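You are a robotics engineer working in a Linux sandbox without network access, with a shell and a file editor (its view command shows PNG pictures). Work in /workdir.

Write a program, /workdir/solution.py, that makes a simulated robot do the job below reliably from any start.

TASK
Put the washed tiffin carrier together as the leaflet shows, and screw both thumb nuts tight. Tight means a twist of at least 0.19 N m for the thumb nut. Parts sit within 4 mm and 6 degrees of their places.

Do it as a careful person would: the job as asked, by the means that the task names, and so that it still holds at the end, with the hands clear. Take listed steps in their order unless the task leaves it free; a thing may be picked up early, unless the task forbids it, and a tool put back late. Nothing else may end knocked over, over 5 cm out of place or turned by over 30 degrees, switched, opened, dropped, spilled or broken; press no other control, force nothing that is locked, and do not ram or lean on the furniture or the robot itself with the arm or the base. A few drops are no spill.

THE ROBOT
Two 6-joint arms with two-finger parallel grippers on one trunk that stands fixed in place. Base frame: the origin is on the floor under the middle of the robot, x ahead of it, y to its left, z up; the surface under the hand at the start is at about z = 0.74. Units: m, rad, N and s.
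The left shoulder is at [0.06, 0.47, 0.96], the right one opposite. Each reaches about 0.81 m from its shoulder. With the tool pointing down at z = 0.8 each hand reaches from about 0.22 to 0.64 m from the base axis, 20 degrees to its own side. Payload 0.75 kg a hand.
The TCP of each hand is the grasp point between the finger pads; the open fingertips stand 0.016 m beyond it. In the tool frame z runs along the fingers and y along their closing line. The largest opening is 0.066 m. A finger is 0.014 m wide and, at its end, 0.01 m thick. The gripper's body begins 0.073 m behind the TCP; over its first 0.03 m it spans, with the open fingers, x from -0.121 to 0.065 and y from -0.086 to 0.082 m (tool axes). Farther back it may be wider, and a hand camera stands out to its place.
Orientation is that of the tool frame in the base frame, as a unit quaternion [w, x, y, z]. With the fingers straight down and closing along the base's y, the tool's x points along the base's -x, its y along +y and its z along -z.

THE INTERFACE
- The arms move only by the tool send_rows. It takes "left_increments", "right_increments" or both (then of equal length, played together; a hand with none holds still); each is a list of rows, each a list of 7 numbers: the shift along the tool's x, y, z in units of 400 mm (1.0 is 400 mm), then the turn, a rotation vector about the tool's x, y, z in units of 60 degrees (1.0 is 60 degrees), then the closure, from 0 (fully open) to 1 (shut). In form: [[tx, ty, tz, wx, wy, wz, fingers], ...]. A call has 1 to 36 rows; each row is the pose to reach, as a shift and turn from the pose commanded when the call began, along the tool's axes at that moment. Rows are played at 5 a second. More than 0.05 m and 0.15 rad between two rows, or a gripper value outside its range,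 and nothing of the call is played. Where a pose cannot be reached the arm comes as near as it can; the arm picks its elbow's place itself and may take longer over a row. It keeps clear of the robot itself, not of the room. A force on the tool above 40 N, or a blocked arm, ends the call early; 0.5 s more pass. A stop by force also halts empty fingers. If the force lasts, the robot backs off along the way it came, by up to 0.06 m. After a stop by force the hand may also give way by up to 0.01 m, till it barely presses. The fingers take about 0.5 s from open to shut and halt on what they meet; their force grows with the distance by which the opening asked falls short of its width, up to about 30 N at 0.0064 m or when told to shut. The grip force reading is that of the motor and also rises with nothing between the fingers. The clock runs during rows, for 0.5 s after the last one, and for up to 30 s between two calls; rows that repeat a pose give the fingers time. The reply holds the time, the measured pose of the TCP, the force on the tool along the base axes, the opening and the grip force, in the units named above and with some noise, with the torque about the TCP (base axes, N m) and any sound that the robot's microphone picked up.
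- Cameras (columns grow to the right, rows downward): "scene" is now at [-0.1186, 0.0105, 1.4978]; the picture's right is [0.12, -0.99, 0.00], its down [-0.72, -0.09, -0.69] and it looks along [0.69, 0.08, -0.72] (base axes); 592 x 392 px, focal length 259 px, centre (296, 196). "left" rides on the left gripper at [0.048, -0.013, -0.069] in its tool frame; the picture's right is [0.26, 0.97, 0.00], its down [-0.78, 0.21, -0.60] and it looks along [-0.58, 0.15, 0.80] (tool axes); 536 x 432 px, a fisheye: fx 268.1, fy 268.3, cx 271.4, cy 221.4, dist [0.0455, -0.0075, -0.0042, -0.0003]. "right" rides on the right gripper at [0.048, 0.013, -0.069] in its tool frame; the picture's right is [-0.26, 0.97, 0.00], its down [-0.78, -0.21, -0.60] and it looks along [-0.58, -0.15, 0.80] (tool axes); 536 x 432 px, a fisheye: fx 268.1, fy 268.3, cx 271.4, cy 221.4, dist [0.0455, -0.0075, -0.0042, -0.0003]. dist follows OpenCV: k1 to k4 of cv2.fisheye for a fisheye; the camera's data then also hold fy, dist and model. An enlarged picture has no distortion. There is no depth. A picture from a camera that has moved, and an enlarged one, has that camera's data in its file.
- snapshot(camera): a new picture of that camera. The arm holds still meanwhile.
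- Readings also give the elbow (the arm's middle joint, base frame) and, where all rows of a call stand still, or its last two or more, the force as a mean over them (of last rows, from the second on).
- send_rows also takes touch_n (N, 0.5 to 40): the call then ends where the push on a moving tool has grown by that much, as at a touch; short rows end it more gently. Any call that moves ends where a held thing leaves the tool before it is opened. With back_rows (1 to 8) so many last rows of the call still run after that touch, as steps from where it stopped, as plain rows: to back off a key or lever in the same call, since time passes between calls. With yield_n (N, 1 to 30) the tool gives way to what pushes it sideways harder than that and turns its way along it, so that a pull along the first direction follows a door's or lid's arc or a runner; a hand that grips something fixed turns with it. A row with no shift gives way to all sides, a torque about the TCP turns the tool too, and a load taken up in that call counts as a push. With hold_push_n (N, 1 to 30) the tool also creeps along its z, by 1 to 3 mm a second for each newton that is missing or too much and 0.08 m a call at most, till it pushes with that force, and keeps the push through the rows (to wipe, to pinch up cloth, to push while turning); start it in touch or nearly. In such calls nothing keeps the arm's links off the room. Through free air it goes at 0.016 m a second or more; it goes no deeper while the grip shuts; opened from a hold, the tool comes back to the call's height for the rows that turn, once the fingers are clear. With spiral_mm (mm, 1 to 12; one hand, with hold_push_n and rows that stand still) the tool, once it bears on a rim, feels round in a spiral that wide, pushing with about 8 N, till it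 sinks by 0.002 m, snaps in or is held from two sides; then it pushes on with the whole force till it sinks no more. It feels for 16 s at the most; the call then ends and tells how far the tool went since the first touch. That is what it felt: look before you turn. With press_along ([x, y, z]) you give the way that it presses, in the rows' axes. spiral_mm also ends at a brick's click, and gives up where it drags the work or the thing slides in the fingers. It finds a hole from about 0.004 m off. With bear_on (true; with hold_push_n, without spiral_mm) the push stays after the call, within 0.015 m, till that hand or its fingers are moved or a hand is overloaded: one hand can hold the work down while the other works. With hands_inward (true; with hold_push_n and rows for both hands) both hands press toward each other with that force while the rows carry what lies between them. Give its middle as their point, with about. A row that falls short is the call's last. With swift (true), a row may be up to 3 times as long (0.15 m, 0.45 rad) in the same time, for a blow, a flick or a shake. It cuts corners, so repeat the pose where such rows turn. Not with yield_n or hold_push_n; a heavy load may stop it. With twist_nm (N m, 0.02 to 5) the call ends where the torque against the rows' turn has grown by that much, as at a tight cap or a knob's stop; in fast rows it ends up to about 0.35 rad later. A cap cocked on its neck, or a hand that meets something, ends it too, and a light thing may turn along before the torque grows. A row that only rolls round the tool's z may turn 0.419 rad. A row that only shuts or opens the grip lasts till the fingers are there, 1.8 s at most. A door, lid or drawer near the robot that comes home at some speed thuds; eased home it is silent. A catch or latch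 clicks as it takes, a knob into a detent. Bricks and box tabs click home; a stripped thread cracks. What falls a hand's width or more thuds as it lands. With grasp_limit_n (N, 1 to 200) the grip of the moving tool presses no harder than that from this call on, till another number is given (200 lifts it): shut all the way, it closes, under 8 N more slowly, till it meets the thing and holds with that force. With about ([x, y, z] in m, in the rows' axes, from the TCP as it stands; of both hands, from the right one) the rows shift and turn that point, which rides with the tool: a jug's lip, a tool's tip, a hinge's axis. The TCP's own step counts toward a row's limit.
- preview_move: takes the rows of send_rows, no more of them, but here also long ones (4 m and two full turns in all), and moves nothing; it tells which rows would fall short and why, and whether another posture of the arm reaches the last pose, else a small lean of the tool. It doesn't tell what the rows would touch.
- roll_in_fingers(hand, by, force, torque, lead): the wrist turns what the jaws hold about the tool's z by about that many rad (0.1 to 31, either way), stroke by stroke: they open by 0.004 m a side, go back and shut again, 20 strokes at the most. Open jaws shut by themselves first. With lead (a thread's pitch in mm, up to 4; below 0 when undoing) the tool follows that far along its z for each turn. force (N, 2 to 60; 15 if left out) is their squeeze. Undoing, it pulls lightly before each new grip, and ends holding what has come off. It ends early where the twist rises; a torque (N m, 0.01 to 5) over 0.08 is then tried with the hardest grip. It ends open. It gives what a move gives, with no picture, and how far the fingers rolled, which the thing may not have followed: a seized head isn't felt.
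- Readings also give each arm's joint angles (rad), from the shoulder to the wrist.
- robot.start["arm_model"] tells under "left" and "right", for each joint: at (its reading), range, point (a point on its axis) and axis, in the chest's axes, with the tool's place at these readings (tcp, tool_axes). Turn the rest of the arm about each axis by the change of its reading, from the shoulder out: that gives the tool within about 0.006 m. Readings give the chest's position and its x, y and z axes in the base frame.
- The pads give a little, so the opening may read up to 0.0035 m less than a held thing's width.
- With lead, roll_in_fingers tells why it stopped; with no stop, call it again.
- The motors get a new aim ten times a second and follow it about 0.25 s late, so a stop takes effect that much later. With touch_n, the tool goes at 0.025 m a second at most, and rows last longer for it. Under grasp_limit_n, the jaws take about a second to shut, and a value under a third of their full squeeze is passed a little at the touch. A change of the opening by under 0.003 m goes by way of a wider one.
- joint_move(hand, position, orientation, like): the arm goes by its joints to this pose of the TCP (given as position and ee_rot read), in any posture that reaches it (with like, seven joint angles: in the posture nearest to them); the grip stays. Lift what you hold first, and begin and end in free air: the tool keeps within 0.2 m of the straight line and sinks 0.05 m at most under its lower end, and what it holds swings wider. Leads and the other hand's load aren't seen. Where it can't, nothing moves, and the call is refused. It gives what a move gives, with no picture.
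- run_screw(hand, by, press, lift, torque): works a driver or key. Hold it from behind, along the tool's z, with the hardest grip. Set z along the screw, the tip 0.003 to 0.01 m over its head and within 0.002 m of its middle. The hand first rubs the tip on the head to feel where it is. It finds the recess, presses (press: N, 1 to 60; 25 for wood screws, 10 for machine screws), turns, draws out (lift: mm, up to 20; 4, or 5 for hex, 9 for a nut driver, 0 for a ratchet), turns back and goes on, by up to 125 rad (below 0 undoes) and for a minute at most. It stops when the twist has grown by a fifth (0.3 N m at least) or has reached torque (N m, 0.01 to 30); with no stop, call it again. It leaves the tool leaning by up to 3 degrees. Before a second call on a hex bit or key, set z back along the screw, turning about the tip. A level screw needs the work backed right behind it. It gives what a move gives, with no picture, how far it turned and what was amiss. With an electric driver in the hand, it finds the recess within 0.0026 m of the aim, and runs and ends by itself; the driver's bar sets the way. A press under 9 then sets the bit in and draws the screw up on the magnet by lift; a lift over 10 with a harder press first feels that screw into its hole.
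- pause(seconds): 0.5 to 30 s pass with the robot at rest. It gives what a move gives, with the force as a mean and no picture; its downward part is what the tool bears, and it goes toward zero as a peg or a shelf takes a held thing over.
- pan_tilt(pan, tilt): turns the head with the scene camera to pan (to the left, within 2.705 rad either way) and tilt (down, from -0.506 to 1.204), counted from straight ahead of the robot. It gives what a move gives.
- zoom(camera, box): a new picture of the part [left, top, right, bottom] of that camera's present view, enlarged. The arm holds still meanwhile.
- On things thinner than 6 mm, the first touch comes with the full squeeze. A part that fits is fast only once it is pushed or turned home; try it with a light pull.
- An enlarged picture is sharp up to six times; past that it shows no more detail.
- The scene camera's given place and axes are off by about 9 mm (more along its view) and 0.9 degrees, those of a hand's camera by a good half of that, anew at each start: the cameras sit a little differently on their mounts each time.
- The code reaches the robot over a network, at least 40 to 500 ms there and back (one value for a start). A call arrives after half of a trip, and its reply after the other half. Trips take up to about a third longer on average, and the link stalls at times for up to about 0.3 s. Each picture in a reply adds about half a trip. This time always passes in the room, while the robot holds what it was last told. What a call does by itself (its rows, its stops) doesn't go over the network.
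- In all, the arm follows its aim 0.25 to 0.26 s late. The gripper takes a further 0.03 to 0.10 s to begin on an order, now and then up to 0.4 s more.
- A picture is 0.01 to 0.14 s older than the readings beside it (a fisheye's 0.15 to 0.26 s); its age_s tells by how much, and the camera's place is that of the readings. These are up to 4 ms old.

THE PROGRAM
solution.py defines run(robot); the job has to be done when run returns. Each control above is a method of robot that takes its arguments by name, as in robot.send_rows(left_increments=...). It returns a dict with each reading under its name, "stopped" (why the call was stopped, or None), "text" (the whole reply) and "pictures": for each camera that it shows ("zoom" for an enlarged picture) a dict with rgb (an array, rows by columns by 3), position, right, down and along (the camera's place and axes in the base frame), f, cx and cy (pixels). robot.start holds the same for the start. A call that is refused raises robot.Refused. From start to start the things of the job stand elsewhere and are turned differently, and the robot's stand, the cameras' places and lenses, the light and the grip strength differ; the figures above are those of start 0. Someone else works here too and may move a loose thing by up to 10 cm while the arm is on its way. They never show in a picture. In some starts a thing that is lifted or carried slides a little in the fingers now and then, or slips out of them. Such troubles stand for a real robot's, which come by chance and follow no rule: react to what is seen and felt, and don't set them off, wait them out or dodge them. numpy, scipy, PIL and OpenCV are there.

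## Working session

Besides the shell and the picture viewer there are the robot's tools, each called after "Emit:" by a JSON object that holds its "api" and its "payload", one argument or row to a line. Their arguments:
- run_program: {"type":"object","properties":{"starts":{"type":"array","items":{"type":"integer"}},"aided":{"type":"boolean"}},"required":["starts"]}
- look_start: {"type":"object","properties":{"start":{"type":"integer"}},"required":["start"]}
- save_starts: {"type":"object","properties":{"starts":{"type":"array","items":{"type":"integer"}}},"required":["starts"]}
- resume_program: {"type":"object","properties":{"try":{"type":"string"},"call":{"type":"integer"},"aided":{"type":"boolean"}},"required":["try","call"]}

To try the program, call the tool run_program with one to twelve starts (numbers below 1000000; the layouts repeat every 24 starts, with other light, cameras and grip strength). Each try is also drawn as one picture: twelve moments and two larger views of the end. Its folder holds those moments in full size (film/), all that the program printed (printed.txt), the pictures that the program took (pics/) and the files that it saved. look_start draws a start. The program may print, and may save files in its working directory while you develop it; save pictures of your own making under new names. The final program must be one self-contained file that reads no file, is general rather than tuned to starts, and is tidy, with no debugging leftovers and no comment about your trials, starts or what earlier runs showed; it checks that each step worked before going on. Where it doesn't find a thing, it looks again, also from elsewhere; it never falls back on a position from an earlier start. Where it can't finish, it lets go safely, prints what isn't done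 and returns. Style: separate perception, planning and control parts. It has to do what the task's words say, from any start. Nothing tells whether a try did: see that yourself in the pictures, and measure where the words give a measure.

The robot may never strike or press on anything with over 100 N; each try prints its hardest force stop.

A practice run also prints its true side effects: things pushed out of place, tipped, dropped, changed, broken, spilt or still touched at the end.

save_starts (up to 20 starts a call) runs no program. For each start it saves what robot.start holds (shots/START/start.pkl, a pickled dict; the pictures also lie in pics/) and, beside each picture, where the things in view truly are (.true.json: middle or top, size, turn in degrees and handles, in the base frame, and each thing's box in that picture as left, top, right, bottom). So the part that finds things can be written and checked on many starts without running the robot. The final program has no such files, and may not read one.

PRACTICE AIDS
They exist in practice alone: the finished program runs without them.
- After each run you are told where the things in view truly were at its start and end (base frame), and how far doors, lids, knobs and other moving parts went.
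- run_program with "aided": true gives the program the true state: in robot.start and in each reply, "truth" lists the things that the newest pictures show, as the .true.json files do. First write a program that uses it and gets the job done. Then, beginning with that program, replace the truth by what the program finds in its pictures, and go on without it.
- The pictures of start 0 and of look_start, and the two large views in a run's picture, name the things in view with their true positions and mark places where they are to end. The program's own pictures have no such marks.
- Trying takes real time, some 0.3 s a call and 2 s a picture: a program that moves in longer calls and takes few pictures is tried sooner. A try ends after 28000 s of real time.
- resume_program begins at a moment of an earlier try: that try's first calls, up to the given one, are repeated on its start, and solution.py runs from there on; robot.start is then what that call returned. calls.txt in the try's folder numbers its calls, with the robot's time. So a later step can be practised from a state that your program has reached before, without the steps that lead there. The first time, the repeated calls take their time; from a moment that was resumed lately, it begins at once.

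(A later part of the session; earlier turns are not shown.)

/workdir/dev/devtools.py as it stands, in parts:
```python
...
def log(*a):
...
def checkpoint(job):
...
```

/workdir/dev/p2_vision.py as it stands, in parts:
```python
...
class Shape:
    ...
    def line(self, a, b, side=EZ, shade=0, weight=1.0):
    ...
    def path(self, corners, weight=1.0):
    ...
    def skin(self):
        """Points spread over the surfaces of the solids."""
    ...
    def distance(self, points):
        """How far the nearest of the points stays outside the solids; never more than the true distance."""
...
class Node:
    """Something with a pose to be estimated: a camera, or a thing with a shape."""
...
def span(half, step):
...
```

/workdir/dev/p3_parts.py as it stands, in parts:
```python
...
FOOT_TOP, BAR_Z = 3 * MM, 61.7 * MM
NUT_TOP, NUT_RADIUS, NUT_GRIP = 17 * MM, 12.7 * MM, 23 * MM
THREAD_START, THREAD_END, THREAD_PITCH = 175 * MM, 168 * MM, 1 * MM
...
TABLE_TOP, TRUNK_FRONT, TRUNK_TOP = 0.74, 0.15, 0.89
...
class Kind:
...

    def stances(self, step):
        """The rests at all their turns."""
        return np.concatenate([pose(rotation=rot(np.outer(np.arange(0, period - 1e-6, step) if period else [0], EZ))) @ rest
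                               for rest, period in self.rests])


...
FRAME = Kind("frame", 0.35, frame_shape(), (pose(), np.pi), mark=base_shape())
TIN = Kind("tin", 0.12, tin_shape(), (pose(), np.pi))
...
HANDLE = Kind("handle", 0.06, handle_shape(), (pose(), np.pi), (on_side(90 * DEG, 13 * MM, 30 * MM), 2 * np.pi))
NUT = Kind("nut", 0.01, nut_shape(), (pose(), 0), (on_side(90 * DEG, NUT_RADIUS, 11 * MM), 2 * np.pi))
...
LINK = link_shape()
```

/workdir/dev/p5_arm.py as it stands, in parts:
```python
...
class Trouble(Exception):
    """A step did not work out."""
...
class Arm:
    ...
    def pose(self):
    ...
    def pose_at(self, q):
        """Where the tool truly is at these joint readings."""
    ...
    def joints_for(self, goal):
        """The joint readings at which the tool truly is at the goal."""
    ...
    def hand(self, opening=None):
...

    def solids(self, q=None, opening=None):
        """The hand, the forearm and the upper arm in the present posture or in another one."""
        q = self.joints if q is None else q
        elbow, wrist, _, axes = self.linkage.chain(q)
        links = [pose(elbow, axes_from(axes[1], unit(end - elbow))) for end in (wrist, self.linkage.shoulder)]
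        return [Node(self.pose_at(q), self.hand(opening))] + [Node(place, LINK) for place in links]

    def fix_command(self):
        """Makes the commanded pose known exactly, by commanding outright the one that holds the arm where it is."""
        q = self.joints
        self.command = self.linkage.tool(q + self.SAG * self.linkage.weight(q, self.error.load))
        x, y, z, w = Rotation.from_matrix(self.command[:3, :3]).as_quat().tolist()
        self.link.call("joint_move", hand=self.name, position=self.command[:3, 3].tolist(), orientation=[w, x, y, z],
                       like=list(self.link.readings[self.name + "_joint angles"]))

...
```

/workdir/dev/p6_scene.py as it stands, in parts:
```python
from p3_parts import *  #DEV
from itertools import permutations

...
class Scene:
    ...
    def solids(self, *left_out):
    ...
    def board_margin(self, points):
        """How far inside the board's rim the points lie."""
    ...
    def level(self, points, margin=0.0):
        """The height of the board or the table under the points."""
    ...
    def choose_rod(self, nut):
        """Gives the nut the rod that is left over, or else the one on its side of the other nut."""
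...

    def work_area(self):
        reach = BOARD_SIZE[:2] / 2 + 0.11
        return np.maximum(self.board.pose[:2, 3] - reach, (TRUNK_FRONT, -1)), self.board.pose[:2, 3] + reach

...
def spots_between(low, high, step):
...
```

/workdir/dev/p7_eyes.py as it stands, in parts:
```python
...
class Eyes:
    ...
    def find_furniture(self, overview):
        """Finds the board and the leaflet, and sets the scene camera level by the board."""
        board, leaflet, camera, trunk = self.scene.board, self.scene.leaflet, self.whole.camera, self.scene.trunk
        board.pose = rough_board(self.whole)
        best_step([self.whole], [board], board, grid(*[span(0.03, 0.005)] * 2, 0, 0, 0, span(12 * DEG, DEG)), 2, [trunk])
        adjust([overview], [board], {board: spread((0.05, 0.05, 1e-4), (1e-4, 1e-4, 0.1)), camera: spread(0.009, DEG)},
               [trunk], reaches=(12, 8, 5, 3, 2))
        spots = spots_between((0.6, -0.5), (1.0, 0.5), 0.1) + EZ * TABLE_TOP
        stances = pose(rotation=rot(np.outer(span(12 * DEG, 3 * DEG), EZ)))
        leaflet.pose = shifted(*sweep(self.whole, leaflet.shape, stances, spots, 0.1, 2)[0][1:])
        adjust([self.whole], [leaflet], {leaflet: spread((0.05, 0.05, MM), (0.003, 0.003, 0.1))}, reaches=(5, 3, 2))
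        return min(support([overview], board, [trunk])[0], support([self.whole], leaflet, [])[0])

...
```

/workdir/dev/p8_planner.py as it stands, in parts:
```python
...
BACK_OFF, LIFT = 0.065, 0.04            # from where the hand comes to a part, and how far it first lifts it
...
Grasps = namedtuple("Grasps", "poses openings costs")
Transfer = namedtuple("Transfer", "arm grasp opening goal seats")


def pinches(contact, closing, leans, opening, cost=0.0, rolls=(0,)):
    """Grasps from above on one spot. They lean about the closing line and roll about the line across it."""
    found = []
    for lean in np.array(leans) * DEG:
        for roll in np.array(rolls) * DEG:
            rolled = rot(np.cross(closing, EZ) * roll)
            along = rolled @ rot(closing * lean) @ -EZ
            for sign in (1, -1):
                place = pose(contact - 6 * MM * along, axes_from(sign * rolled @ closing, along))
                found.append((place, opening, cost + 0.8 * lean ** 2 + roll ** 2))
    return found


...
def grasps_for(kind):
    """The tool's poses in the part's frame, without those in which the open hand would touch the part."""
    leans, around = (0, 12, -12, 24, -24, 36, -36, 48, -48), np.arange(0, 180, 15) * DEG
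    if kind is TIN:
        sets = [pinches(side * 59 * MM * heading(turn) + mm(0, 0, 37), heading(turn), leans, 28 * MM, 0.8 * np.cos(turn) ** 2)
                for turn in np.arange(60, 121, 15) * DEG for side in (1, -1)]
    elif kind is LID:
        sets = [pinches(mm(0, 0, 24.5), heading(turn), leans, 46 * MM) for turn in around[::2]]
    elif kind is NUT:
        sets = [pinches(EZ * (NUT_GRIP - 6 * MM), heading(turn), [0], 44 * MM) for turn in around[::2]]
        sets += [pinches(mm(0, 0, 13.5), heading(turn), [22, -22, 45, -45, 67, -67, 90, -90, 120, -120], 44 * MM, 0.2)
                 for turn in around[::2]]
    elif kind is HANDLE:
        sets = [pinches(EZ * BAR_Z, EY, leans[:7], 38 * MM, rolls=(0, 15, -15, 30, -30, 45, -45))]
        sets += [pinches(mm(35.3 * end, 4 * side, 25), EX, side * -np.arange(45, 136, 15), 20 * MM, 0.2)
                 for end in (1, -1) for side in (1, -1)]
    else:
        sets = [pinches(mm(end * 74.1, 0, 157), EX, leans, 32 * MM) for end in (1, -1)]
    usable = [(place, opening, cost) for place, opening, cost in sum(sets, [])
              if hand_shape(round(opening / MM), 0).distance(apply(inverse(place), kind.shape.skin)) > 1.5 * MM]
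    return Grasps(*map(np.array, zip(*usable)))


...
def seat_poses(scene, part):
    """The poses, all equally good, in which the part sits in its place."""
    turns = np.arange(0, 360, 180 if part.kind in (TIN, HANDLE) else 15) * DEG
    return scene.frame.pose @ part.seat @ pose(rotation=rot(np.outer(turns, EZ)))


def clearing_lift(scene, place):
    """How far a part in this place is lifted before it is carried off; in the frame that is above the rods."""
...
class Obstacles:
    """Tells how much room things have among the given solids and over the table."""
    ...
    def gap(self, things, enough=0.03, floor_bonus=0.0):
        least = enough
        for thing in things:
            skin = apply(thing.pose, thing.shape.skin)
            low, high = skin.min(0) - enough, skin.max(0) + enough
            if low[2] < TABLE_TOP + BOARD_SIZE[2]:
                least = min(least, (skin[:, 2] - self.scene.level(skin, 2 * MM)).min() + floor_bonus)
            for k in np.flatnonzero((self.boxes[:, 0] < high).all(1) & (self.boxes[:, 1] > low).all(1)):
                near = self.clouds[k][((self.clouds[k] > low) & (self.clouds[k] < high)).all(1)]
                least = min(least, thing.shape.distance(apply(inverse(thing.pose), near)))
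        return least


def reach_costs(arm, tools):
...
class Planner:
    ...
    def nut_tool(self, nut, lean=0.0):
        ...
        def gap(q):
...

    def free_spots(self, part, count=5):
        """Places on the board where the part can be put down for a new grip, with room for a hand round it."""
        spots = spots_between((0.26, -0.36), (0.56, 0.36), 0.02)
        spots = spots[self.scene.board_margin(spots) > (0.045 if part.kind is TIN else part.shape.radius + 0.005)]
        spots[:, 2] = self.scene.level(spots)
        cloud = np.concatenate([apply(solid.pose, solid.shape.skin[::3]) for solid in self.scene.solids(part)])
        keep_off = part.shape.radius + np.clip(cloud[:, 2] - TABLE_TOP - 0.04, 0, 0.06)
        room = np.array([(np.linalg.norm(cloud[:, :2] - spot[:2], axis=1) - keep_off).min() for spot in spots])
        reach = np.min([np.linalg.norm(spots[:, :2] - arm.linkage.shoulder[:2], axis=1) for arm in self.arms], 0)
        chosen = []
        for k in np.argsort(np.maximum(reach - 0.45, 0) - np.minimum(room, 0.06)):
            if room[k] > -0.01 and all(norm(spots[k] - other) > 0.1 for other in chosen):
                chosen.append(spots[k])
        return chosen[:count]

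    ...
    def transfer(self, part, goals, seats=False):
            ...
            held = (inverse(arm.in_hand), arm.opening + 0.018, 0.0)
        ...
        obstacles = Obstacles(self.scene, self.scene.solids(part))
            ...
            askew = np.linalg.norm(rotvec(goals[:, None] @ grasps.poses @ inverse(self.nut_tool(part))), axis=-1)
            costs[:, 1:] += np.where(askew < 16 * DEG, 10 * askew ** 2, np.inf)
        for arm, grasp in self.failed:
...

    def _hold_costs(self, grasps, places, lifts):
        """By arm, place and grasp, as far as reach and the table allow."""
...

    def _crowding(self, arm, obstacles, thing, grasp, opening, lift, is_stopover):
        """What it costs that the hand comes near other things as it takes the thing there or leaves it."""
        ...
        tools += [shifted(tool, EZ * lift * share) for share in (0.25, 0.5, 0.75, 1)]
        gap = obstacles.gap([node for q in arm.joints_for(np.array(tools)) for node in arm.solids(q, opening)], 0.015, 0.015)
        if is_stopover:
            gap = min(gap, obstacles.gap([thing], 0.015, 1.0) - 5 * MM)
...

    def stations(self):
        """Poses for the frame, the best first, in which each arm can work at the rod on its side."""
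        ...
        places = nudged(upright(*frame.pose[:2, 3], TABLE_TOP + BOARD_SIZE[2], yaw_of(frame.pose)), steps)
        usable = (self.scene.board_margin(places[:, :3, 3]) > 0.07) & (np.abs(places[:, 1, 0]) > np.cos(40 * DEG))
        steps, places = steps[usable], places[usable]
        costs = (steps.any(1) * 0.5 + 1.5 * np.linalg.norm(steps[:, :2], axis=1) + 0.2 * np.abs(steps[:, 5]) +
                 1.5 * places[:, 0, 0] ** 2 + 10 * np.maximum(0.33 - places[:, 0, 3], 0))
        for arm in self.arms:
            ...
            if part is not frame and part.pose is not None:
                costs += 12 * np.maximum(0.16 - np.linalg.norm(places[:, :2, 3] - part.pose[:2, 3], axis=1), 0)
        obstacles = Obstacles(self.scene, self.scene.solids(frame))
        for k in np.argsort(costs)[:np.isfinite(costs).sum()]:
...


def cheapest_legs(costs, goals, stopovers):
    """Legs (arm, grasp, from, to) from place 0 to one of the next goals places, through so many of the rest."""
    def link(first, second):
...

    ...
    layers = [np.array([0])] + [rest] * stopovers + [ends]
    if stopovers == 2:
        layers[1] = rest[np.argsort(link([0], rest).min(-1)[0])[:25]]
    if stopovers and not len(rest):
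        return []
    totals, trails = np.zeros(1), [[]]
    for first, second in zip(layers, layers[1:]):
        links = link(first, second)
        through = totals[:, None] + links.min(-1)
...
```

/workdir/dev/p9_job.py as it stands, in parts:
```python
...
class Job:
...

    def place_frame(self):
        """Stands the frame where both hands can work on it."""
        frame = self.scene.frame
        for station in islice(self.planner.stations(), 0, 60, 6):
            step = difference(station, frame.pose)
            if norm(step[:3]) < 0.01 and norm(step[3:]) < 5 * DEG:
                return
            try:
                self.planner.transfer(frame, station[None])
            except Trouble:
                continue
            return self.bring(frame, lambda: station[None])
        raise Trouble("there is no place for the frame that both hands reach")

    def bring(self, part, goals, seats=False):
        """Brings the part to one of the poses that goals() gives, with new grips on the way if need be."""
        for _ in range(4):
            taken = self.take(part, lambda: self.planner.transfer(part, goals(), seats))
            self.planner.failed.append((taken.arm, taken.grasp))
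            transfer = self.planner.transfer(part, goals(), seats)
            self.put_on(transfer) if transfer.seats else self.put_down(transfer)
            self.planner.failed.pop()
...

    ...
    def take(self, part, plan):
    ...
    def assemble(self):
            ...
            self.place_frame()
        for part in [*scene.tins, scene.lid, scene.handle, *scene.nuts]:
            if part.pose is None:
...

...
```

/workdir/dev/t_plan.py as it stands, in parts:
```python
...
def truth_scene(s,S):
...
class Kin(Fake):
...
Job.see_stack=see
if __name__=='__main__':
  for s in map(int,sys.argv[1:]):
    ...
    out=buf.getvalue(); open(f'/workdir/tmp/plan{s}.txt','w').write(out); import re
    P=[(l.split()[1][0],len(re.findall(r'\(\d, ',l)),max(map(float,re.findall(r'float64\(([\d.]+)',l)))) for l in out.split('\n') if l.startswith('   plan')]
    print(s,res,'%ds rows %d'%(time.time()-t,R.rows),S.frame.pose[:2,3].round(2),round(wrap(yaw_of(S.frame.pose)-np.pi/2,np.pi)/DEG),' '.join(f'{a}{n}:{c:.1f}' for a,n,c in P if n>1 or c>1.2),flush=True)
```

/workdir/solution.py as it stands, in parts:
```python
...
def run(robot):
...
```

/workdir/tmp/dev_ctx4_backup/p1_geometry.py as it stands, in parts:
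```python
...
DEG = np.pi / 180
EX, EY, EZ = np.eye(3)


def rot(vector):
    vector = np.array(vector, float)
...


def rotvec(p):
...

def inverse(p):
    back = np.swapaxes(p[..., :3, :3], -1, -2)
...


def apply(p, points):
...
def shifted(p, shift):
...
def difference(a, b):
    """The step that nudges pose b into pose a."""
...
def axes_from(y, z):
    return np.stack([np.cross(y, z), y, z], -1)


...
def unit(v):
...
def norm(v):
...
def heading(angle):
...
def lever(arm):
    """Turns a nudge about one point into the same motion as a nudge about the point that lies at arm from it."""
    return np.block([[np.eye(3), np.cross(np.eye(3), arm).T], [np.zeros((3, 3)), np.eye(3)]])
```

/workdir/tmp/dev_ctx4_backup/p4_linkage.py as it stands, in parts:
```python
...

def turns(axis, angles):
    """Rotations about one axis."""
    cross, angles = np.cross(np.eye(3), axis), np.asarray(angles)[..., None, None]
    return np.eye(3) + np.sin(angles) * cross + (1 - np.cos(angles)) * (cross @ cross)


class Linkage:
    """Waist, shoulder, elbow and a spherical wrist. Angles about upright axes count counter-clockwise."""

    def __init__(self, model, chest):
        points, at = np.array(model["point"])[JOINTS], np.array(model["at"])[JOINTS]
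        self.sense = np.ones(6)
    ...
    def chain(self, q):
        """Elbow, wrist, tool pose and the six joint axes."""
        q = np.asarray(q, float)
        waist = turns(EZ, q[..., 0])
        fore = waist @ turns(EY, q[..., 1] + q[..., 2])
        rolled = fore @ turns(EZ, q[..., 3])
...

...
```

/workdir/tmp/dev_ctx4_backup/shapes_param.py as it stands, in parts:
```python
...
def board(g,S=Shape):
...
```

```bash
cd /workdir/dev; python3 - <<'E'
s=open('p8_planner.py').read()
s=s.replace('''def pinches(contact, closing, leans, opening, cost=0.0, rolls=(0,)):
    """Grasps from above on one spot. They lean about the closing line and roll about the line across it."""''','''def pinches(contact, closing, leans, opening, cost=0.0, rolls=(0,), beyond=6 * MM):
    """Grasps from above on one spot, which lies beyond the TCP.

    They lean about the closing line and roll about the line across it.
    """''')
s=s.replace("place = pose(contact - 6 * MM * along, axes_from(sign","place = pose(contact - beyond * along, axes_from(sign")
a=s.index("        sets = [pinches(EZ * (NUT_GRIP - 6 * MM)"); b=s.index("    elif kind is HANDLE")
s=s[:a]+'''        sets = [pinches(EZ * NUT_MIDDLE, heading(turn), (0, 15, -15, 30, -30, 45, -45, 67, -67, 90, -90, 120, -120), 44 * MM,
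                        beyond=NUT_GRIP - NUT_MIDDLE) for turn in around[::2]]
'''+s[b:]
s=s.replace("costs[:, 1:] += np.where(askew < 16 * DEG, 10 * askew ** 2, np.inf)","costs[:, 1:] += 0.3 * askew")
open('p8_planner.py','w').write(s)
s=open('p3_parts.py').read()
s=s.replace("NUT_TOP, NUT_RADIUS, NUT_GRIP = 17 * MM, 12.7 * MM, 23 * MM","NUT_TOP, NUT_MIDDLE, NUT_RADIUS, NUT_GRIP = 17 * MM, 11.5 * MM, 12.7 * MM, 23 * MM")
open('p3_parts.py','w').write(s)
E
export OMP_NUM_THREADS=1 OPENBLAS_NUM_THREADS=1; python3 /tmp/d1.py 3 | cut -c1-200; python3 -c "
import cProfile,pstats,sys,runpy
sys.argv=['t_plan.py','1']
cProfile.run('runpy.run_path(\"t_plan.py\",run_name=\"__main__\")','/tmp/prof')
pstats.Stats('/tmp/prof').sort_stats('cumtime').print_stats(28)" | cut -c1-150 | grep -v '^$'
```

```text
   station [0.335 0.029] [-0.088  0.025  0.     0.     0.     0.   ] 0.97
[ 0.328 -0.109  0.75 ] [0.0741 0.     0.175 ] right
[0.04 0.02] 156
[10 60] [ 756 1488] [12 48]
[[ inf  inf  inf  inf  inf  inf  inf  inf  inf  inf  inf  inf]
 [0.   0.   0.08 0.08 0.05 0.05 0.38 0.38 0.22 0.22  inf 1.03]]
   plan nut [(1, 135, 0, 10)] [np.float64(0.46), np.float64(0.41)] 106
[ 0.525 -0.03   0.75 ] [-0.0741  0.      0.175 ] left
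[0.04 0.02] 156
[2 7] [1740  456] [60  0]
[[inf inf inf inf inf inf inf inf inf inf inf inf]
 [inf inf inf inf inf inf inf inf inf inf inf inf]]
no hand can bring the nut to its place
1 FAIL no hand can bring the nut to its place (3 undone) 128s rows 1459 [ 0.35 -0.01] 0 
Mon Dec 21 11:09:33 2026    /tmp/prof
         52987568 function calls (52971918 primitive calls) in 129.707 seconds
   Ordered by: cumulative time
   List reduced from 2605 to 28 due to restriction <28>
   ncalls  tottime  percall  cumtime  percall filename:lineno(function)
    430/1    0.011    0.000  129.710  129.710 {built-in method builtins.exec}
        1    0.000    0.000  129.710  129.710 <string>:1(<module>)
        1    0.000    0.000  129.710  129.710 <frozen runpy>:269(run_path)
        1    0.000    0.000  129.701  129.701 <frozen runpy>:91(_run_module_code)
        1    0.000    0.000  129.701  129.701 <frozen runpy>:65(_run_code)
        1    0.002    0.002  129.701  129.701 t_plan.py:1(<module>)
        1    0.000    0.000  128.149  128.149 /workdir/dev/p9_job.py:362(assemble)
        8    0.000    0.000  121.546   15.193 /workdir/dev/p9_job.py:189(bring)
        8    0.001    0.000   85.872   10.734 /workdir/dev/p9_job.py:220(take)
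        8    0.000    0.000   84.834   10.604 /workdir/dev/p9_job.py:202(approach)
    72831    5.108    0.000   82.595    0.001 /workdir/dev/p4_linkage.py:29(chain)
     8504    0.305    0.000   79.319    0.009 /workdir/dev/p5_arm.py:130(solids)
   446196   15.356    0.000   74.191    0.000 /workdir/dev/p4_linkage.py:10(turns)
       16    0.039    0.002   72.702    4.544 /workdir/dev/p8_planner.py:230(transfer)
    10505    0.274    0.000   72.198    0.007 /workdir/dev/p5_arm.py:64(at)
    10505    1.423    0.000   71.924    0.007 /workdir/dev/p5_arm.py:45(features)
        8    0.000    0.000   66.605    8.326 /workdir/dev/p9_job.py:192(<lambda>)
     8637    0.079    0.000   66.358    0.008 /workdir/dev/p5_arm.py:116(pose_at)
      597    0.099    0.000   64.983    0.109 /workdir/dev/p8_planner.py:280(_crowding)
       27    0.001    0.000   40.574    1.503 /workdir/dev/p9_job.py:73(travel)
       27    0.001    0.000   39.738    1.472 /workdir/dev/p8_planner.py:144(route)
       27    0.066    0.002   39.735    1.472 /workdir/dev/p8_planner.py:151(_route)
    32462    0.109    0.000   36.790    0.001 /workdir/dev/p4_linkage.py:41(tool)
     3551    0.053    0.000   35.179    0.010 /workdir/dev/p8_planner.py:139(gap)
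        6    0.003    0.001   31.651    5.275 /workdir/dev/p9_job.py:250(put_on)
    21185    0.888    0.000   30.567    0.001 /workdir/dev/p4_linkage.py:44(_motions)
```

```bash
cd /workdir/dev; python3 - <<'E'
import re
s=open('p1_geometry.py').read()
s=s.replace('''def rot(vector):''','''def cross(a, b):
    """As np.cross, which is slow on small arrays."""
    a, b = np.asarray(a), np.asarray(b)
    return a.take(NEXT, -1) * b.take(LAST, -1) - a.take(LAST, -1) * b.take(NEXT, -1)


def rot(vector):''').replace("EX, EY, EZ = np.eye(3)\n","EX, EY, EZ = np.eye(3)\nNEXT, LAST = np.array([(1, 2, 0), (2, 0, 1)])\n")
s=s.replace("np.cross(y, z)","cross(y, z)").replace("np.cross(np.eye(3), arm)","cross(np.eye(3), arm)")
open('p1_geometry.py','w').write(s)
for f in 'p2_vision p3_parts p4_linkage p5_arm p6_scene p7_eyes p8_planner p9_job'.split():
    s=open(f+'.py').read().replace('np.cross(','cross(')
    if f=='p4_linkage':
        a=s.index('def turns('); b=s.index('class Linkage')
        s=s[:a]+'''def turns(axis, angles):
    """Rotations about the x, y or z axis (0, 1 or 2)."""
    result, i, j = np.zeros(np.shape(angles) + (3, 3)), NEXT[axis], LAST[axis]
    result[..., axis, axis] = 1
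    result[..., i, i] = result[..., j, j] = np.cos(angles)
    result[..., j, i] = np.sin(angles)
    result[..., i, j] = -result[..., j, i]
    return result


'''+s[b:]
        s=s.replace('turns(EZ,','turns(2,').replace('turns(EY,','turns(1,')
    open(f+'.py','w').write(s)
E
cat > /tmp/d2.py <<'E'
import sys; sys.path.insert(0,'/workdir/dev')
from t_plan import *
from PIL import Image,ImageDraw
im=Image.new('RGB',(6*300,4*230),'white'); d=ImageDraw.Draw(im)
for s in range(24):
    R=Kin(s); job=Job(R); S=job.scene; truth_scene(s,S)
    ox,oy=(s%6)*300+150,(s//6)*230+270
    px=lambda p:(ox-p[1]*370,oy-p[0]*370)
    d.polygon([px(apply(S.board.pose,BOARD_SIZE*(x,y,0)/2)) for x,y in((1,1),(1,-1),(-1,-1),(-1,1))],outline='brown'); d.text((ox-145,oy-265),str(s),fill='black')
    for a in job.arms:
        c=px(a.linkage.shoulder); r=0.58*370; d.arc([c[0]-r,c[1]-r,c[0]+r,c[1]+r],*( (-65,-20) if a.side>0 else (-160,-115)),fill='cyan')
    for p in S.parts:
        for q in apply(p.pose,p.shape.skin): d.point(px(q),fill={TIN:'green',LID:'gray',NUT:'red',HANDLE:'blue',FRAME:'black'}[p.kind])
    with contextlib.redirect_stdout(io.StringIO()): st=next(job.planner.stations(),None)
    if st is not None: d.line([px(apply(st,(k*0.085,0,0))) for k in(1,-1)],fill='magenta',width=3)
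im.save('/workdir/tmp/lay.png')
E
python3 /tmp/d2.py
```

```text
(no output)
```

View /workdir/tmp/lay.png

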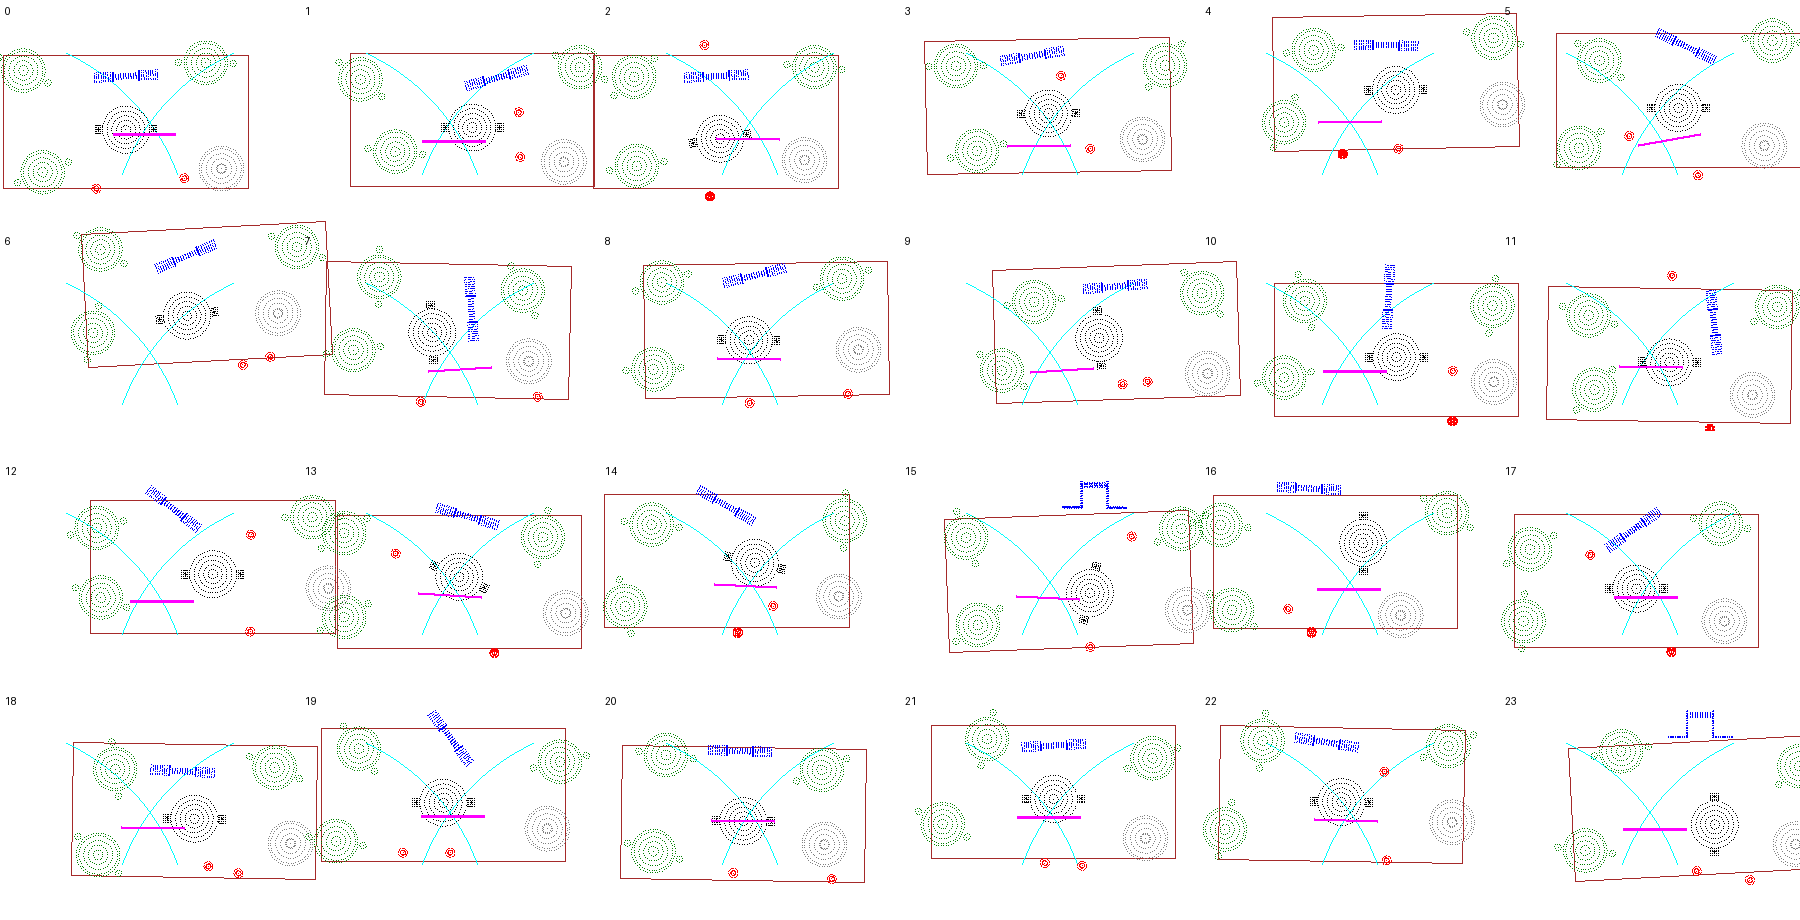

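```bash
cd /workdir/dev; python3 - <<'E'
s=open('p3_parts.py').read()
s=s.replace('''    def stances(self, step):
        """The rests at all their turns."""
        return np.concatenate([pose(rotation=rot(np.outer(np.arange(0, period - 1e-6, step) if period else [0], EZ))) @ rest
                               for rest, period in self.rests])
''','''    def stances(self, step, spin=False):
        """The rests at all the turns that look different; with spin, a round rest is turned too."""
        return np.concatenate([about_z(np.arange(0, (period or (2 * np.pi if spin else step)) - 1e-6, step)) @ rest
                               for rest, period in self.rests])
''')
open('p3_parts.py','w').write(s)
s=open('p1_geometry.py').read()
s=s.replace('''def inverse(p):''','''def about_z(angles):
    return pose(rotation=rot(np.outer(angles, EZ)))


def inverse(p):''')
open('p1_geometry.py','w').write(s)
s=open('p7_eyes.py').read()
s=s.replace("pose(rotation=rot(np.outer(span(12 * DEG, 3 * DEG), EZ)))","about_z(span(12 * DEG, 3 * DEG))")
open('p7_eyes.py','w').write(s)

s=open('p6_scene.py').read()
s=s.replace("from itertools import permutations","from contextlib import contextmanager\nfrom itertools import permutations")
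s=s.replace('''    def work_area(self):''','''    def sequence(self):
        return [*self.tins, self.lid, self.handle, *self.nuts]

    @contextmanager
    def foreseen(self, station, part):
        """For a while sets the scene as it will be at the part's turn, with the frame at the station."""
        present, sequence = {other: other.pose for other in self.parts}, self.sequence()
        self.frame.pose = station
        for earlier in sequence[:sequence.index(part)]:
            if earlier.kind is not NUT:
                earlier.pose = station @ earlier.seat
        try:
            yield
        finally:
            for other, place in present.items():
                other.pose = place

    def work_area(self):''')
open('p6_scene.py','w').write(s)

s=open('p8_planner.py').read()
s=s.replace('"arm grasp opening goal seats")','"arm grasp opening goal seats cost")')
s=s.replace("pose(rotation=rot(np.outer(turns, EZ)))","about_z(turns)")
a=s.index("    def free_spots(self"); b=s.index("    def _hold_costs(self")
s=s[:a]+'''    def free_spots(self, part, solids, count=6):
        """Places on the board where the part can be put down for a new grip, with room for a hand round it."""
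        spots = spots_between((0.24, -0.36), (0.56, 0.36), 0.02)
        spots = spots[self.scene.board_margin(spots) > (0.045 if part.kind is TIN else part.shape.radius + 0.005)]
        spots[:, 2] = self.scene.level(spots)
        cloud = np.concatenate([apply(solid.pose, solid.shape.skin[::3]) for solid in solids])
        keep_off = part.shape.radius + np.clip(cloud[:, 2] - TABLE_TOP - 0.04, 0, 0.06)
        room = np.array([(np.linalg.norm(cloud[:, :2] - spot[:2], axis=1) - keep_off).min() for spot in spots])
        reach = np.min([np.linalg.norm(spots[:, :2] - arm.linkage.shoulder[:2], axis=1) for arm in self.arms], 0)
        chosen = []
        for k in np.argsort(np.maximum(reach - 0.45, 0) - np.minimum(room, 0.06)):
            if room[k] > -0.01 and all(norm(spots[k] - other) > 0.1 for other in chosen):
                chosen.append(spots[k])
        return chosen[:count]

    def stopovers(self, part, solids=None):
        spots = self.free_spots(part, solids or self.scene.solids(part))
        return np.concatenate([np.zeros((0, 4, 4))] + [shifted(part.kind.stances(30 * DEG, True), spot) for spot in spots])

    def standing(self, part):
        """What stands round the part, as it is now."""
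        return [Node(solid.pose, solid.shape) for solid in self.scene.solids(part)]

    def early_move(self, part, station):
        """Where to put the part now, if it would be hard to get at beside the stack on that station; else None."""
        present = self.standing(part)
        with self.scene.foreseen(station, part):
            direct, staged = (self.try_transfer(part, seat_poses(self.scene, part), True, start) for start in (None, present))
        if staged and (not direct or staged.cost + 0.5 < direct.cost):
            return staged.goal

    def try_transfer(self, *arguments):
        try:
            return self.transfer(*arguments)
        except Trouble:
            return None

    def transfer(self, part, goals, seats=False, at_start=None):
        """The first transfer on the cheapest way of the part to any of the goals, directly or by way of the board.

        A part that is in a hand begins its way as it is held. Grasps that have failed on it are shunned.
        If other solids stand round at the start than at the end, the part has to wait on the board in between.
        """
        grasps, holders = grasps_for(part.kind), [arm for arm in self.arms if arm.held is part]
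        for arm in holders:
            held = (inverse(arm.in_hand), arm.opening + 0.018, 0.0)
            grasps = Grasps(*(np.concatenate([[one], others]) for one, others in zip(held, grasps)))
        at_end = self.scene.solids(part)
        between = at_end + (at_start or [])
        obstacles = [Obstacles(self.scene, solids) for solids in (at_start or at_end, at_end, between)]
        places = np.concatenate([[part.pose], goals])
        lifts = np.array([clearing_lift(self.scene, place) if part.kind is not FRAME else LIFT for place in places])
        costs, tested = self._hold_costs(grasps, places, lifts), set()
        if seats and part.kind is NUT:
            costs[:, 1:] += 0.3 * np.linalg.norm(rotvec(goals[:, None] @ grasps.poses @ inverse(self.nut_tool(part))), axis=-1)
        for arm, grasp in self.failed:
            costs[self.arms.index(arm), 0] += 0.7 * (np.abs(grasps.poses - grasp).max((1, 2)) < 0.3)
        for arm in holders:
            hold = self.arms.index(arm), 0, 0
            costs[:, 0], costs[hold], tested = np.inf, 0.0, {hold}
        for stops in range(bool(at_start), 3):
            if stops == 1:
                extra = self.stopovers(part, between)
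                lying = 0.3 * (extra[:, 2, 2] < 0.9)[:, None]
                places, lifts = np.r_[places, extra], np.r_[lifts, np.full(len(extra), LIFT)]
                costs = np.concatenate([costs, self._hold_costs(grasps, extra, lifts[len(goals) + 1:]) + lying], 1)
            while legs := cheapest_legs(costs, len(goals), stops):
                holds = [(arm, place, grasp) for arm, grasp, *ends in legs for place in ends]
                if tested.issuperset(holds):
                    arm, grasp, _, place = legs[0]
                    print('   plan', part.name, legs, [round(costs[hold], 2) for hold in holds], len(tested), 'ahead' * bool(at_start))  #DEV
                    return Transfer(self.arms[arm], grasps.poses[grasp], grasps.openings[grasp], places[place],
                                    seats and not stops, sum(costs[hold] for hold in holds) + 0.3 * stops)
                for arm, place, grasp in set(holds) - tested:
                    stage = (place > 0) + (place > len(goals))
                    costs[arm, place, grasp] += self._crowding(
                        self.arms[arm], obstacles[stage], Node(places[place], part.shape), grasps.poses[grasp],
                        grasps.openings[grasp], lifts[place], stage > seats)
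                tested.update(holds)
        raise Trouble(f"no hand can bring the {part.name} to its place")

'''+s[b:]
s=s.replace("stage = (place > 0) + (place > len(goals))","stage = int(place > 0) + int(place > len(goals))")
s=s.replace('''        usable = (self.scene.board_margin(places[:, :3, 3]) > 0.07) & (np.abs(places[:, 1, 0]) > np.cos(40 * DEG))
        steps, places = steps[usable], places[usable]
''','''        margins = self.scene.board_margin(places[:, :3, 3])
        usable = (margins > 0.04) & (np.abs(places[:, 1, 0]) > np.cos(25 * DEG))
        steps, places, margins = steps[usable], places[usable], margins[usable]
''').replace("1.5 * places[:, 0, 0] ** 2 + 10 * np.maximum(0.33 - places[:, 0, 3], 0))","1.5 * places[:, 0, 0] ** 2 + 10 * np.maximum(0.33 - places[:, 0, 3], 0) + 25 * np.maximum(0.07 - margins, 0))")
s=s.replace('''                costs += 12 * np.maximum(0.16 - np.linalg.norm(places[:, :2, 3] - part.pose[:2, 3], axis=1), 0)
        obstacles = Obstacles(self.scene, self.scene.solids(frame))''','''                crowding = 12 * (0.16 - np.linalg.norm(places[:, :2, 3] - part.pose[:2, 3], axis=1))
                costs += crowding.clip(0, 0.3 if part.kind is NUT else None)
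        obstacles = Obstacles(self.scene, self.scene.solids(frame, *self.scene.nuts))''')
open('p8_planner.py','w').write(s)

s=open('p9_job.py').read()
a=s.index("    def place_frame(self"); b=s.index("    def bring(self")
s=s[:a]+'''    def place_frame(self):
        """Stands the frame where both hands can work on it."""
        frame = self.scene.frame
        for station in islice(self.planner.stations(), 0, 60, 6):
            self.make_room(station)
            step = difference(station, frame.pose)
            if norm(step[:3]) < 0.01 and norm(step[3:]) < 5 * DEG:
                return
            if self.planner.try_transfer(frame, station[None]):
                self.bring(frame, lambda: station[None])
                return self.make_room(frame.pose)
        raise Trouble("there is no place for the frame that both hands reach")

    def make_room(self, station):
        """Puts aside the small parts that would be hard to get at beside a stack on this station."""
        for part in [*self.scene.nuts, self.scene.handle]:
            if part.pose is not None and (place := self.planner.early_move(part, station)) is not None:
                DEV.log('===== aside', part.name, place[:3, 3].round(3)); DEV.checkpoint(self)  #DEV
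                self.bring(part, lambda: place[None])

'''+s[b:]
s=s.replace("for part in [*scene.tins, scene.lid, scene.handle, *scene.nuts]:","for part in scene.sequence():")
open('p9_job.py','w').write(s)
s=open('p8_planner.py').read()
s=s.replace('''        with self.scene.foreseen(station, part):
            direct, staged = (self.try_transfer(part, seat_poses(self.scene, part), True, start) for start in (None, present))
        if staged and (not direct or staged.cost + 0.5 < direct.cost):
            return staged.goal
''','''        with self.scene.foreseen(station, part):
            if part.kind is NUT:
                self.scene.choose_rod(part)
            direct = self.try_transfer(part, seat_poses(self.scene, part), True)
            if direct and direct.cost < 1.0:
                return None
            staged = self.try_transfer(part, seat_poses(self.scene, part), True, present)
        return staged.goal if staged and (not direct or staged.cost + 0.3 < direct.cost) else None
''')
open('p8_planner.py','w').write(s)
s=open('t_plan.py').read()
s=s.replace("for l in out.split('\\n') if l.startswith('   plan')]","for l in out.split('\\n') if l.startswith('   take')]")
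s=s.replace("if __name__=='__main__':","""_take=Job.take
def take(s,part,plan):
    t=_take(s,part,plan); TAKES.append('%s%s:%.1f'%(part.name[0].upper() if not t.seats else part.name[0],t.arm.name[0],t.cost)); return t
Job.take=take; TAKES=[]
if __name__=='__main__':""").replace("' '.join(f'{a}{n}:{c:.1f}' for a,n,c in P if n>1 or c>1.2),flush=True)","' '.join(TAKES),flush=True); TAKES.clear()")
open('t_plan.py','w').write(s)
E
cat > tp.sh <<'E'
#!/bin/bash
# tp.sh layouts... : runs t_plan on two cores
export OMP_NUM_THREADS=1 OPENBLAS_NUM_THREADS=1; cd /workdir/dev
printf '%s\n' "$@" | xargs -P 2 -I{} sh -c 'timeout 400 python3 t_plan.py {} 2>&1 | tail -8'
E
chmod +x tp.sh; ./tp.sh 1 2 3 4 5 6 7 8 15 23
```

```text
2 FAIL no hand can bring the nut to its place (3 undone) 55s rows 1478 [0.36 0.01] -1 Fl:0.3 tr:0.1 tl:0.1 tl:0.1 lr:0.1 hl:0.3 nl:1.4
1 FAIL no hand can bring the nut to its place (3 undone) 206s rows 1459 [ 0.35 -0.01] 0 Fr:0.3 tr:0.1 tl:0.1 tl:0.1 lr:0.1 hr:0.2 nr:0.2
3 ok 187s rows 2470 [0.36 0.  ] 1 Fl:0.4 Nl:1.9 tr:0.1 tl:0.1 tl:0.1 lr:0.1 hl:1.0 nr:1.2 nl:0.2
4 ok 79s rows 2448 [0.39 0.01] -9 Nl:1.6 Fr:0.3 tr:0.2 tl:0.1 tl:0.7 lr:0.3 hr:0.9 nr:0.4 nl:0.5
5 ok 74s rows 2427 [ 0.36 -0.  ] 0 Nl:0.4 Fr:0.3 tr:0.2 tl:0.1 tl:0.4 lr:0.1 hr:0.8 nr:0.4 nl:0.2
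                  ~~~~~~~~~~~~~^^^^^^^^^^^^^^^^^^^^^^^^^^
  File "/workdir/dev/p8_planner.py", line 353, in cheapest_legs
    layers[1] = rest[np.argsort(link([0], rest).min(-1)[0])[:25]]
                                ~~~~^^^^^^^^^^^
  File "/workdir/dev/p8_planner.py", line 348, in link
    return np.moveaxis(total, 0, 2).reshape(len(first), len(second), -1)
           ~~~~~~~~~~~~~~~~~~~~~~~~~~~~~~~~^^^^^^^^^^^^^^^^^^^^^^^^^^^^^
ValueError: cannot reshape array of size 0 into shape (1,0,newaxis)
                  ~~~~~~~~~~~~~^^^^^^^^^^^^^^^^^^^^^^^^^^
  File "/workdir/dev/p8_planner.py", line 353, in cheapest_legs
    layers[1] = rest[np.argsort(link([0], rest).min(-1)[0])[:25]]
                                ~~~~^^^^^^^^^^^
  File "/workdir/dev/p8_planner.py", line 348, in link
    return np.moveaxis(total, 0, 2).reshape(len(first), len(second), -1)
           ~~~~~~~~~~~~~~~~~~~~~~~~~~~~~~~~^^^^^^^^^^^^^^^^^^^^^^^^^^^^^
ValueError: cannot reshape array of size 0 into shape (1,0,newaxis)
                  ~~~~~~~~~~~~~^^^^^^^^^^^^^^^^^^^^^^^^^^
  File "/workdir/dev/p8_planner.py", line 353, in cheapest_legs
    layers[1] = rest[np.argsort(link([0], rest).min(-1)[0])[:25]]
                                ~~~~^^^^^^^^^^^
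  File "/workdir/dev/p8_planner.py", line 348, in link
    return np.moveaxis(total, 0, 2).reshape(len(first), len(second), -1)
           ~~~~~~~~~~~~~~~~~~~~~~~~~~~~~~~~^^^^^^^^^^^^^^^^^^^^^^^^^^^^^
ValueError: cannot reshape array of size 0 into shape (1,0,newaxis)
                  ~~~~~~~~~~~~~^^^^^^^^^^^^^^^^^^^^^^^^^^
  File "/workdir/dev/p8_planner.py", line 353, in cheapest_legs
    layers[1] = rest[np.argsort(link([0], rest).min(-1)[0])[:25]]
                                ~~~~^^^^^^^^^^^
  File "/workdir/dev/p8_planner.py", line 348, in link
    return np.moveaxis(total, 0, 2).reshape(len(first), len(second), -1)
           ~~~~~~~~~~~~~~~~~~~~~~~~~~~~~~~~^^^^^^^^^^^^^^^^^^^^^^^^^^^^^
ValueError: cannot reshape array of size 0 into shape (1,0,newaxis)
                  ~~~~~~~~~~~~~^^^^^^^^^^^^^^^^^^^^^^^^^^
  File "/workdir/dev/p8_planner.py", line 353, in cheapest_legs
    layers[1] = rest[np.argsort(link([0], rest).min(-1)[0])[:25]]
                                ~~~~^^^^^^^^^^^
  File "/workdir/dev/p8_planner.py", line 348, in link
    return np.moveaxis(total, 0, 2).reshape(len(first), len(second), -1)
           ~~~~~~~~~~~~~~~~~~~~~~~~~~~~~~~~^^^^^^^^^^^^^^^^^^^^^^^^^^^^^
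ValueError: cannot reshape array of size 0 into shape (1,0,newaxis)
```

```bash
cd /workdir/dev; python3 - <<'E'
s=open('p8_planner.py').read()
a=s.index("    def free_spots(self"); b=s.index("    def _hold_costs(self")
s=s[:a]+'''    def stopovers(self, part, solids=None):
        """Poses in which the part can be put down, with room for a hand round it: for either arm and for both."""
        spots, footing = spots_between((0.2, -0.4), (0.56, 0.4), 0.02), min(part.shape.radius + 0.005, 0.045)
        spots = spots[np.abs(self.scene.board_margin(spots) - footing / 2 + (part.shape.radius + 0.01) / 2) >
                      (footing + part.shape.radius + 0.01) / 2]
        spots[:, 2] = self.scene.level(spots)
        cloud = np.concatenate([apply(solid.pose, solid.shape.skin[::3]) for solid in solids or self.scene.solids(part)])
        keep_off = min(part.shape.radius, 0.065) + np.clip(cloud[:, 2] - TABLE_TOP - 0.04, 0, 0.06)
        room = np.array([(np.linalg.norm(cloud[:, :2] - spot[:2], axis=1) - keep_off).min() for spot in spots])
        reaches = [np.linalg.norm(spots[:, :2] - arm.linkage.shoulder[:2], axis=1) for arm in self.arms]
        chosen = np.zeros((0, 3))
        for reach in [np.max(reaches, 0), *reaches] * 3:
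            free = (room > -0.015) & (np.linalg.norm(spots[:, None] - chosen, axis=-1) > 0.06).all(1)
            if free.any():
                chosen = np.r_[chosen, spots[free][[np.argmin((np.maximum(reach - 0.48, 0) - np.minimum(room, 0.05))[free])]]]
        return shifted(part.kind.stances(30 * DEG, True), chosen[:, None]).reshape(-1, 4, 4)

    def waiting_places(self, part, station):
        """Where the part had better wait, if it would be hard to get at beside a stack on that station."""
        scene, present = self.scene, [Node(solid.pose, solid.shape) for solid in self.scene.solids(part)]

        def later_cost(place):
            part.pose = place
            transfer = self.try_transfer(part, seat_poses(scene, part), seats=True, most_stops=0)
            return transfer.cost if transfer else np.inf

        with scene.foreseen(station, part):
            if part.kind is NUT:
                scene.choose_rod(part)
            if (as_it_lies := later_cost(part.pose)) < 1.1:
                return np.zeros((0, 4, 4))
            places = self.stopovers(part, present + scene.solids(part))
            places = places[places[:, 2, 2] > 0.9]
            alike = 12 if part.kind.round else 1
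            costs = np.repeat([later_cost(place) for place in places[::alike]], alike)
        return places[costs < min(as_it_lies - 0.5, costs.min(initial=9) + 0.3)]

    def try_transfer(self, *arguments, **options):
        try:
            return self.transfer(*arguments, **options)
        except Trouble:
            return None

    def transfer(self, part, goals, seats=False, most_stops=2):
        """The first transfer on the cheapest way of the part to any of the goals, directly or by way of the table.

        A part that is in a hand begins its way as it is held. Grasps that have failed on it are shunned.
        """
        grasps, holders = grasps_for(part.kind), [arm for arm in self.arms if arm.held is part]
        for arm in holders:
            held = (inverse(arm.in_hand), arm.opening + 0.018, 0.0)
            grasps = Grasps(*(np.concatenate([[one], others]) for one, others in zip(held, grasps)))
        obstacles = Obstacles(self.scene, self.scene.solids(part))
        places = np.concatenate([[part.pose], goals])
        lifts = np.array([clearing_lift(self.scene, place) if part.kind is not FRAME else LIFT for place in places])
        costs, tested = self._hold_costs(grasps, places, lifts), set()
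        if seats and part.kind is NUT:
            costs[:, 1:] += 0.3 * np.linalg.norm(rotvec(goals[:, None] @ grasps.poses @ inverse(self.nut_tool(part))), axis=-1)
        for arm, grasp in self.failed:
            costs[self.arms.index(arm), 0] += 0.7 * (np.abs(grasps.poses - grasp).max((1, 2)) < 0.3)
        for arm in holders:
            hold = self.arms.index(arm), 0, 0
            costs[:, 0], costs[hold], tested = np.inf, 0.0, {hold}
        for stops in range(most_stops + 1):
            if stops == 1:
                extra = self.stopovers(part)
                lying = 0.3 * (extra[:, 2:3, 2] < 0.9)
                places, lifts = np.r_[places, extra], np.r_[lifts, np.full(len(extra), LIFT)]
                costs = np.concatenate([costs, self._hold_costs(grasps, extra, lifts[len(goals) + 1:]) + lying], 1)
            while len(tested) < 500 * (stops + 1) and (legs := cheapest_legs(costs, len(goals), stops)):
                holds = [(arm, place, grasp) for arm, grasp, *ends in legs for place in ends]
                if tested.issuperset(holds):
                    arm, grasp, _, place = legs[0]
                    print('   plan', part.name, legs, [round(costs[hold], 2) for hold in holds], len(tested))  #DEV
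                    return Transfer(self.arms[arm], grasps.poses[grasp], grasps.openings[grasp], places[place],
                                    seats and not stops, sum(costs[hold] for hold in holds))
                hold = arm, place, grasp = next(hold for hold in holds if hold not in tested)
                tested.add(hold)
                costs[hold] += self._crowding(self.arms[arm], obstacles, Node(places[place], part.shape), grasps.poses[grasp],
                                              grasps.openings[grasp], lifts[place], place > len(goals) * seats)
        raise Trouble(f"no hand can bring the {part.name} to its place")

'''+s[b:]
s=s.replace('''        gap = obstacles.gap([node for q in arm.joints_for(np.array(tools)) for node in arm.solids(q, opening)], 0.015, 0.015)
''','''        gap = obstacles.gap(arm.solids(arm.joints_for(np.array(tools)), opening), 0.015, 0.015)
''')
s=s.replace('''                least = min(least, thing.shape.distance(apply(inverse(thing.pose), near)))
        return least''','''                least = min(least, thing.shape.distance(apply(inverse(thing.pose), near)))
            if least < 0:
                break
        return least''')
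s=s.replace('''    if stopovers == 2:
        layers[1] = rest[np.argsort(link([0], rest).min(-1)[0])[:25]]
    if stopovers and not len(rest):
        return []
''','''    if stopovers and not len(rest):
        return []
    if stopovers == 2:
        layers[1] = rest[np.argsort(link([0], rest).min(-1)[0])[:25]]
''')
open('p8_planner.py','w').write(s)
s=open('p5_arm.py').read()
a=s.index("    def solids(self, q=None"); b=s.index("    def fix_command")
s=s[:a]+'''    def solids(self, q=None, opening=None):
        """The hand, the forearm and the upper arm in the present posture, or in any number of others."""
        q = np.atleast_2d(self.joints if q is None else q)
        elbow, wrist, _, axes = self.linkage.chain(q)
        links = [pose(elbow, axes_from(axes[:, 1], unit(end - elbow))) for end in (wrist, self.linkage.shoulder)]
        return [Node(place, self.hand(opening)) for place in self.pose_at(q)] + [Node(place, LINK) for place in np.concatenate(links)]

'''+s[b:]
open('p5_arm.py','w').write(s)
s=open('p9_job.py').read()
s=s.replace('''            if part.pose is not None and (place := self.planner.early_move(part, station)) is not None:
                DEV.log('===== aside', part.name, place[:3, 3].round(3)); DEV.checkpoint(self)  #DEV
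                self.bring(part, lambda: place[None])
''','''            places = [] if part.pose is None else self.planner.waiting_places(part, station)
            if len(places) and self.planner.try_transfer(part, places):
                DEV.log('===== aside', part.name); DEV.checkpoint(self)  #DEV
                self.bring(part, lambda: places)
''')
open('p9_job.py','w').write(s)
E
./tp.sh 1 2 3 4 5 6 7 8 15 23
```

```text
2 FAIL no hand can bring the nut to its place (3 undone) 110s rows 1478 [0.36 0.01] -1 Fl:0.3 tr:0.1 tl:0.1 tl:0.1 lr:0.1 hl:0.3 nl:1.4
1 FAIL no hand can bring the nut to its place (3 undone) 215s rows 1459 [ 0.35 -0.01] 0 Fr:0.3 tr:0.1 tl:0.1 tl:0.1 lr:0.1 hr:0.2 nr:0.2
3 ok 115s rows 2556 [0.36 0.  ] 1 Nr:0.3 Fl:0.4 Nl:1.9 tr:0.1 tl:0.1 tl:0.1 lr:0.1 hl:1.0 nr:0.2 nl:0.2
4 ok 61s rows 2442 [0.39 0.01] -9 Nl:0.7 Fr:0.3 tr:0.2 tl:0.1 tl:0.7 lr:0.3 hr:0.9 nr:0.4 nl:0.4
5 ok 68s rows 2358 [ 0.36 -0.  ] 0 Nl:0.4 Fr:0.3 tr:0.2 tl:0.1 tl:0.4 lr:0.1 hr:0.8 nr:0.4 nl:0.2
6 FAIL no hand can bring the tin to its place (7 undone) 51s rows 617 [0.41 0.  ] -2 Nr:0.4 Hr:2.3 Fr:0.4 tr:0.5 tl:0.2
7 ok 72s rows 2691 [ 0.37 -0.  ] 3 Nl:0.3 Hr:3.6 Fl:1.0 tr:0.5 tl:0.1 tl:0.5 lr:0.1 hr:0.5 nl:0.2 nr:0.2
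8 ok 79s rows 2603 [0.36 0.  ] -1 Nl:0.4 Hr:2.9 Fl:0.4 tr:0.2 tl:0.1 tl:0.1 lr:0.1 hr:0.2 nl:0.2 nr:0.3
23 FAIL no hand can bring the handle to its place (5 undone) 65s rows 901 [ 0.35 -0.01] 0 Nl:1.4 Fr:0.3 tr:0.1 tl:0.2 tl:0.5 lr:0.1
15 FAIL no hand can bring the handle to its place (5 undone) 128s rows 923 [0.36 0.  ] -3 Fr:0.3 Nl:1.7 tr:0.1 tl:0.1 tl:0.1 lr:0.1
```

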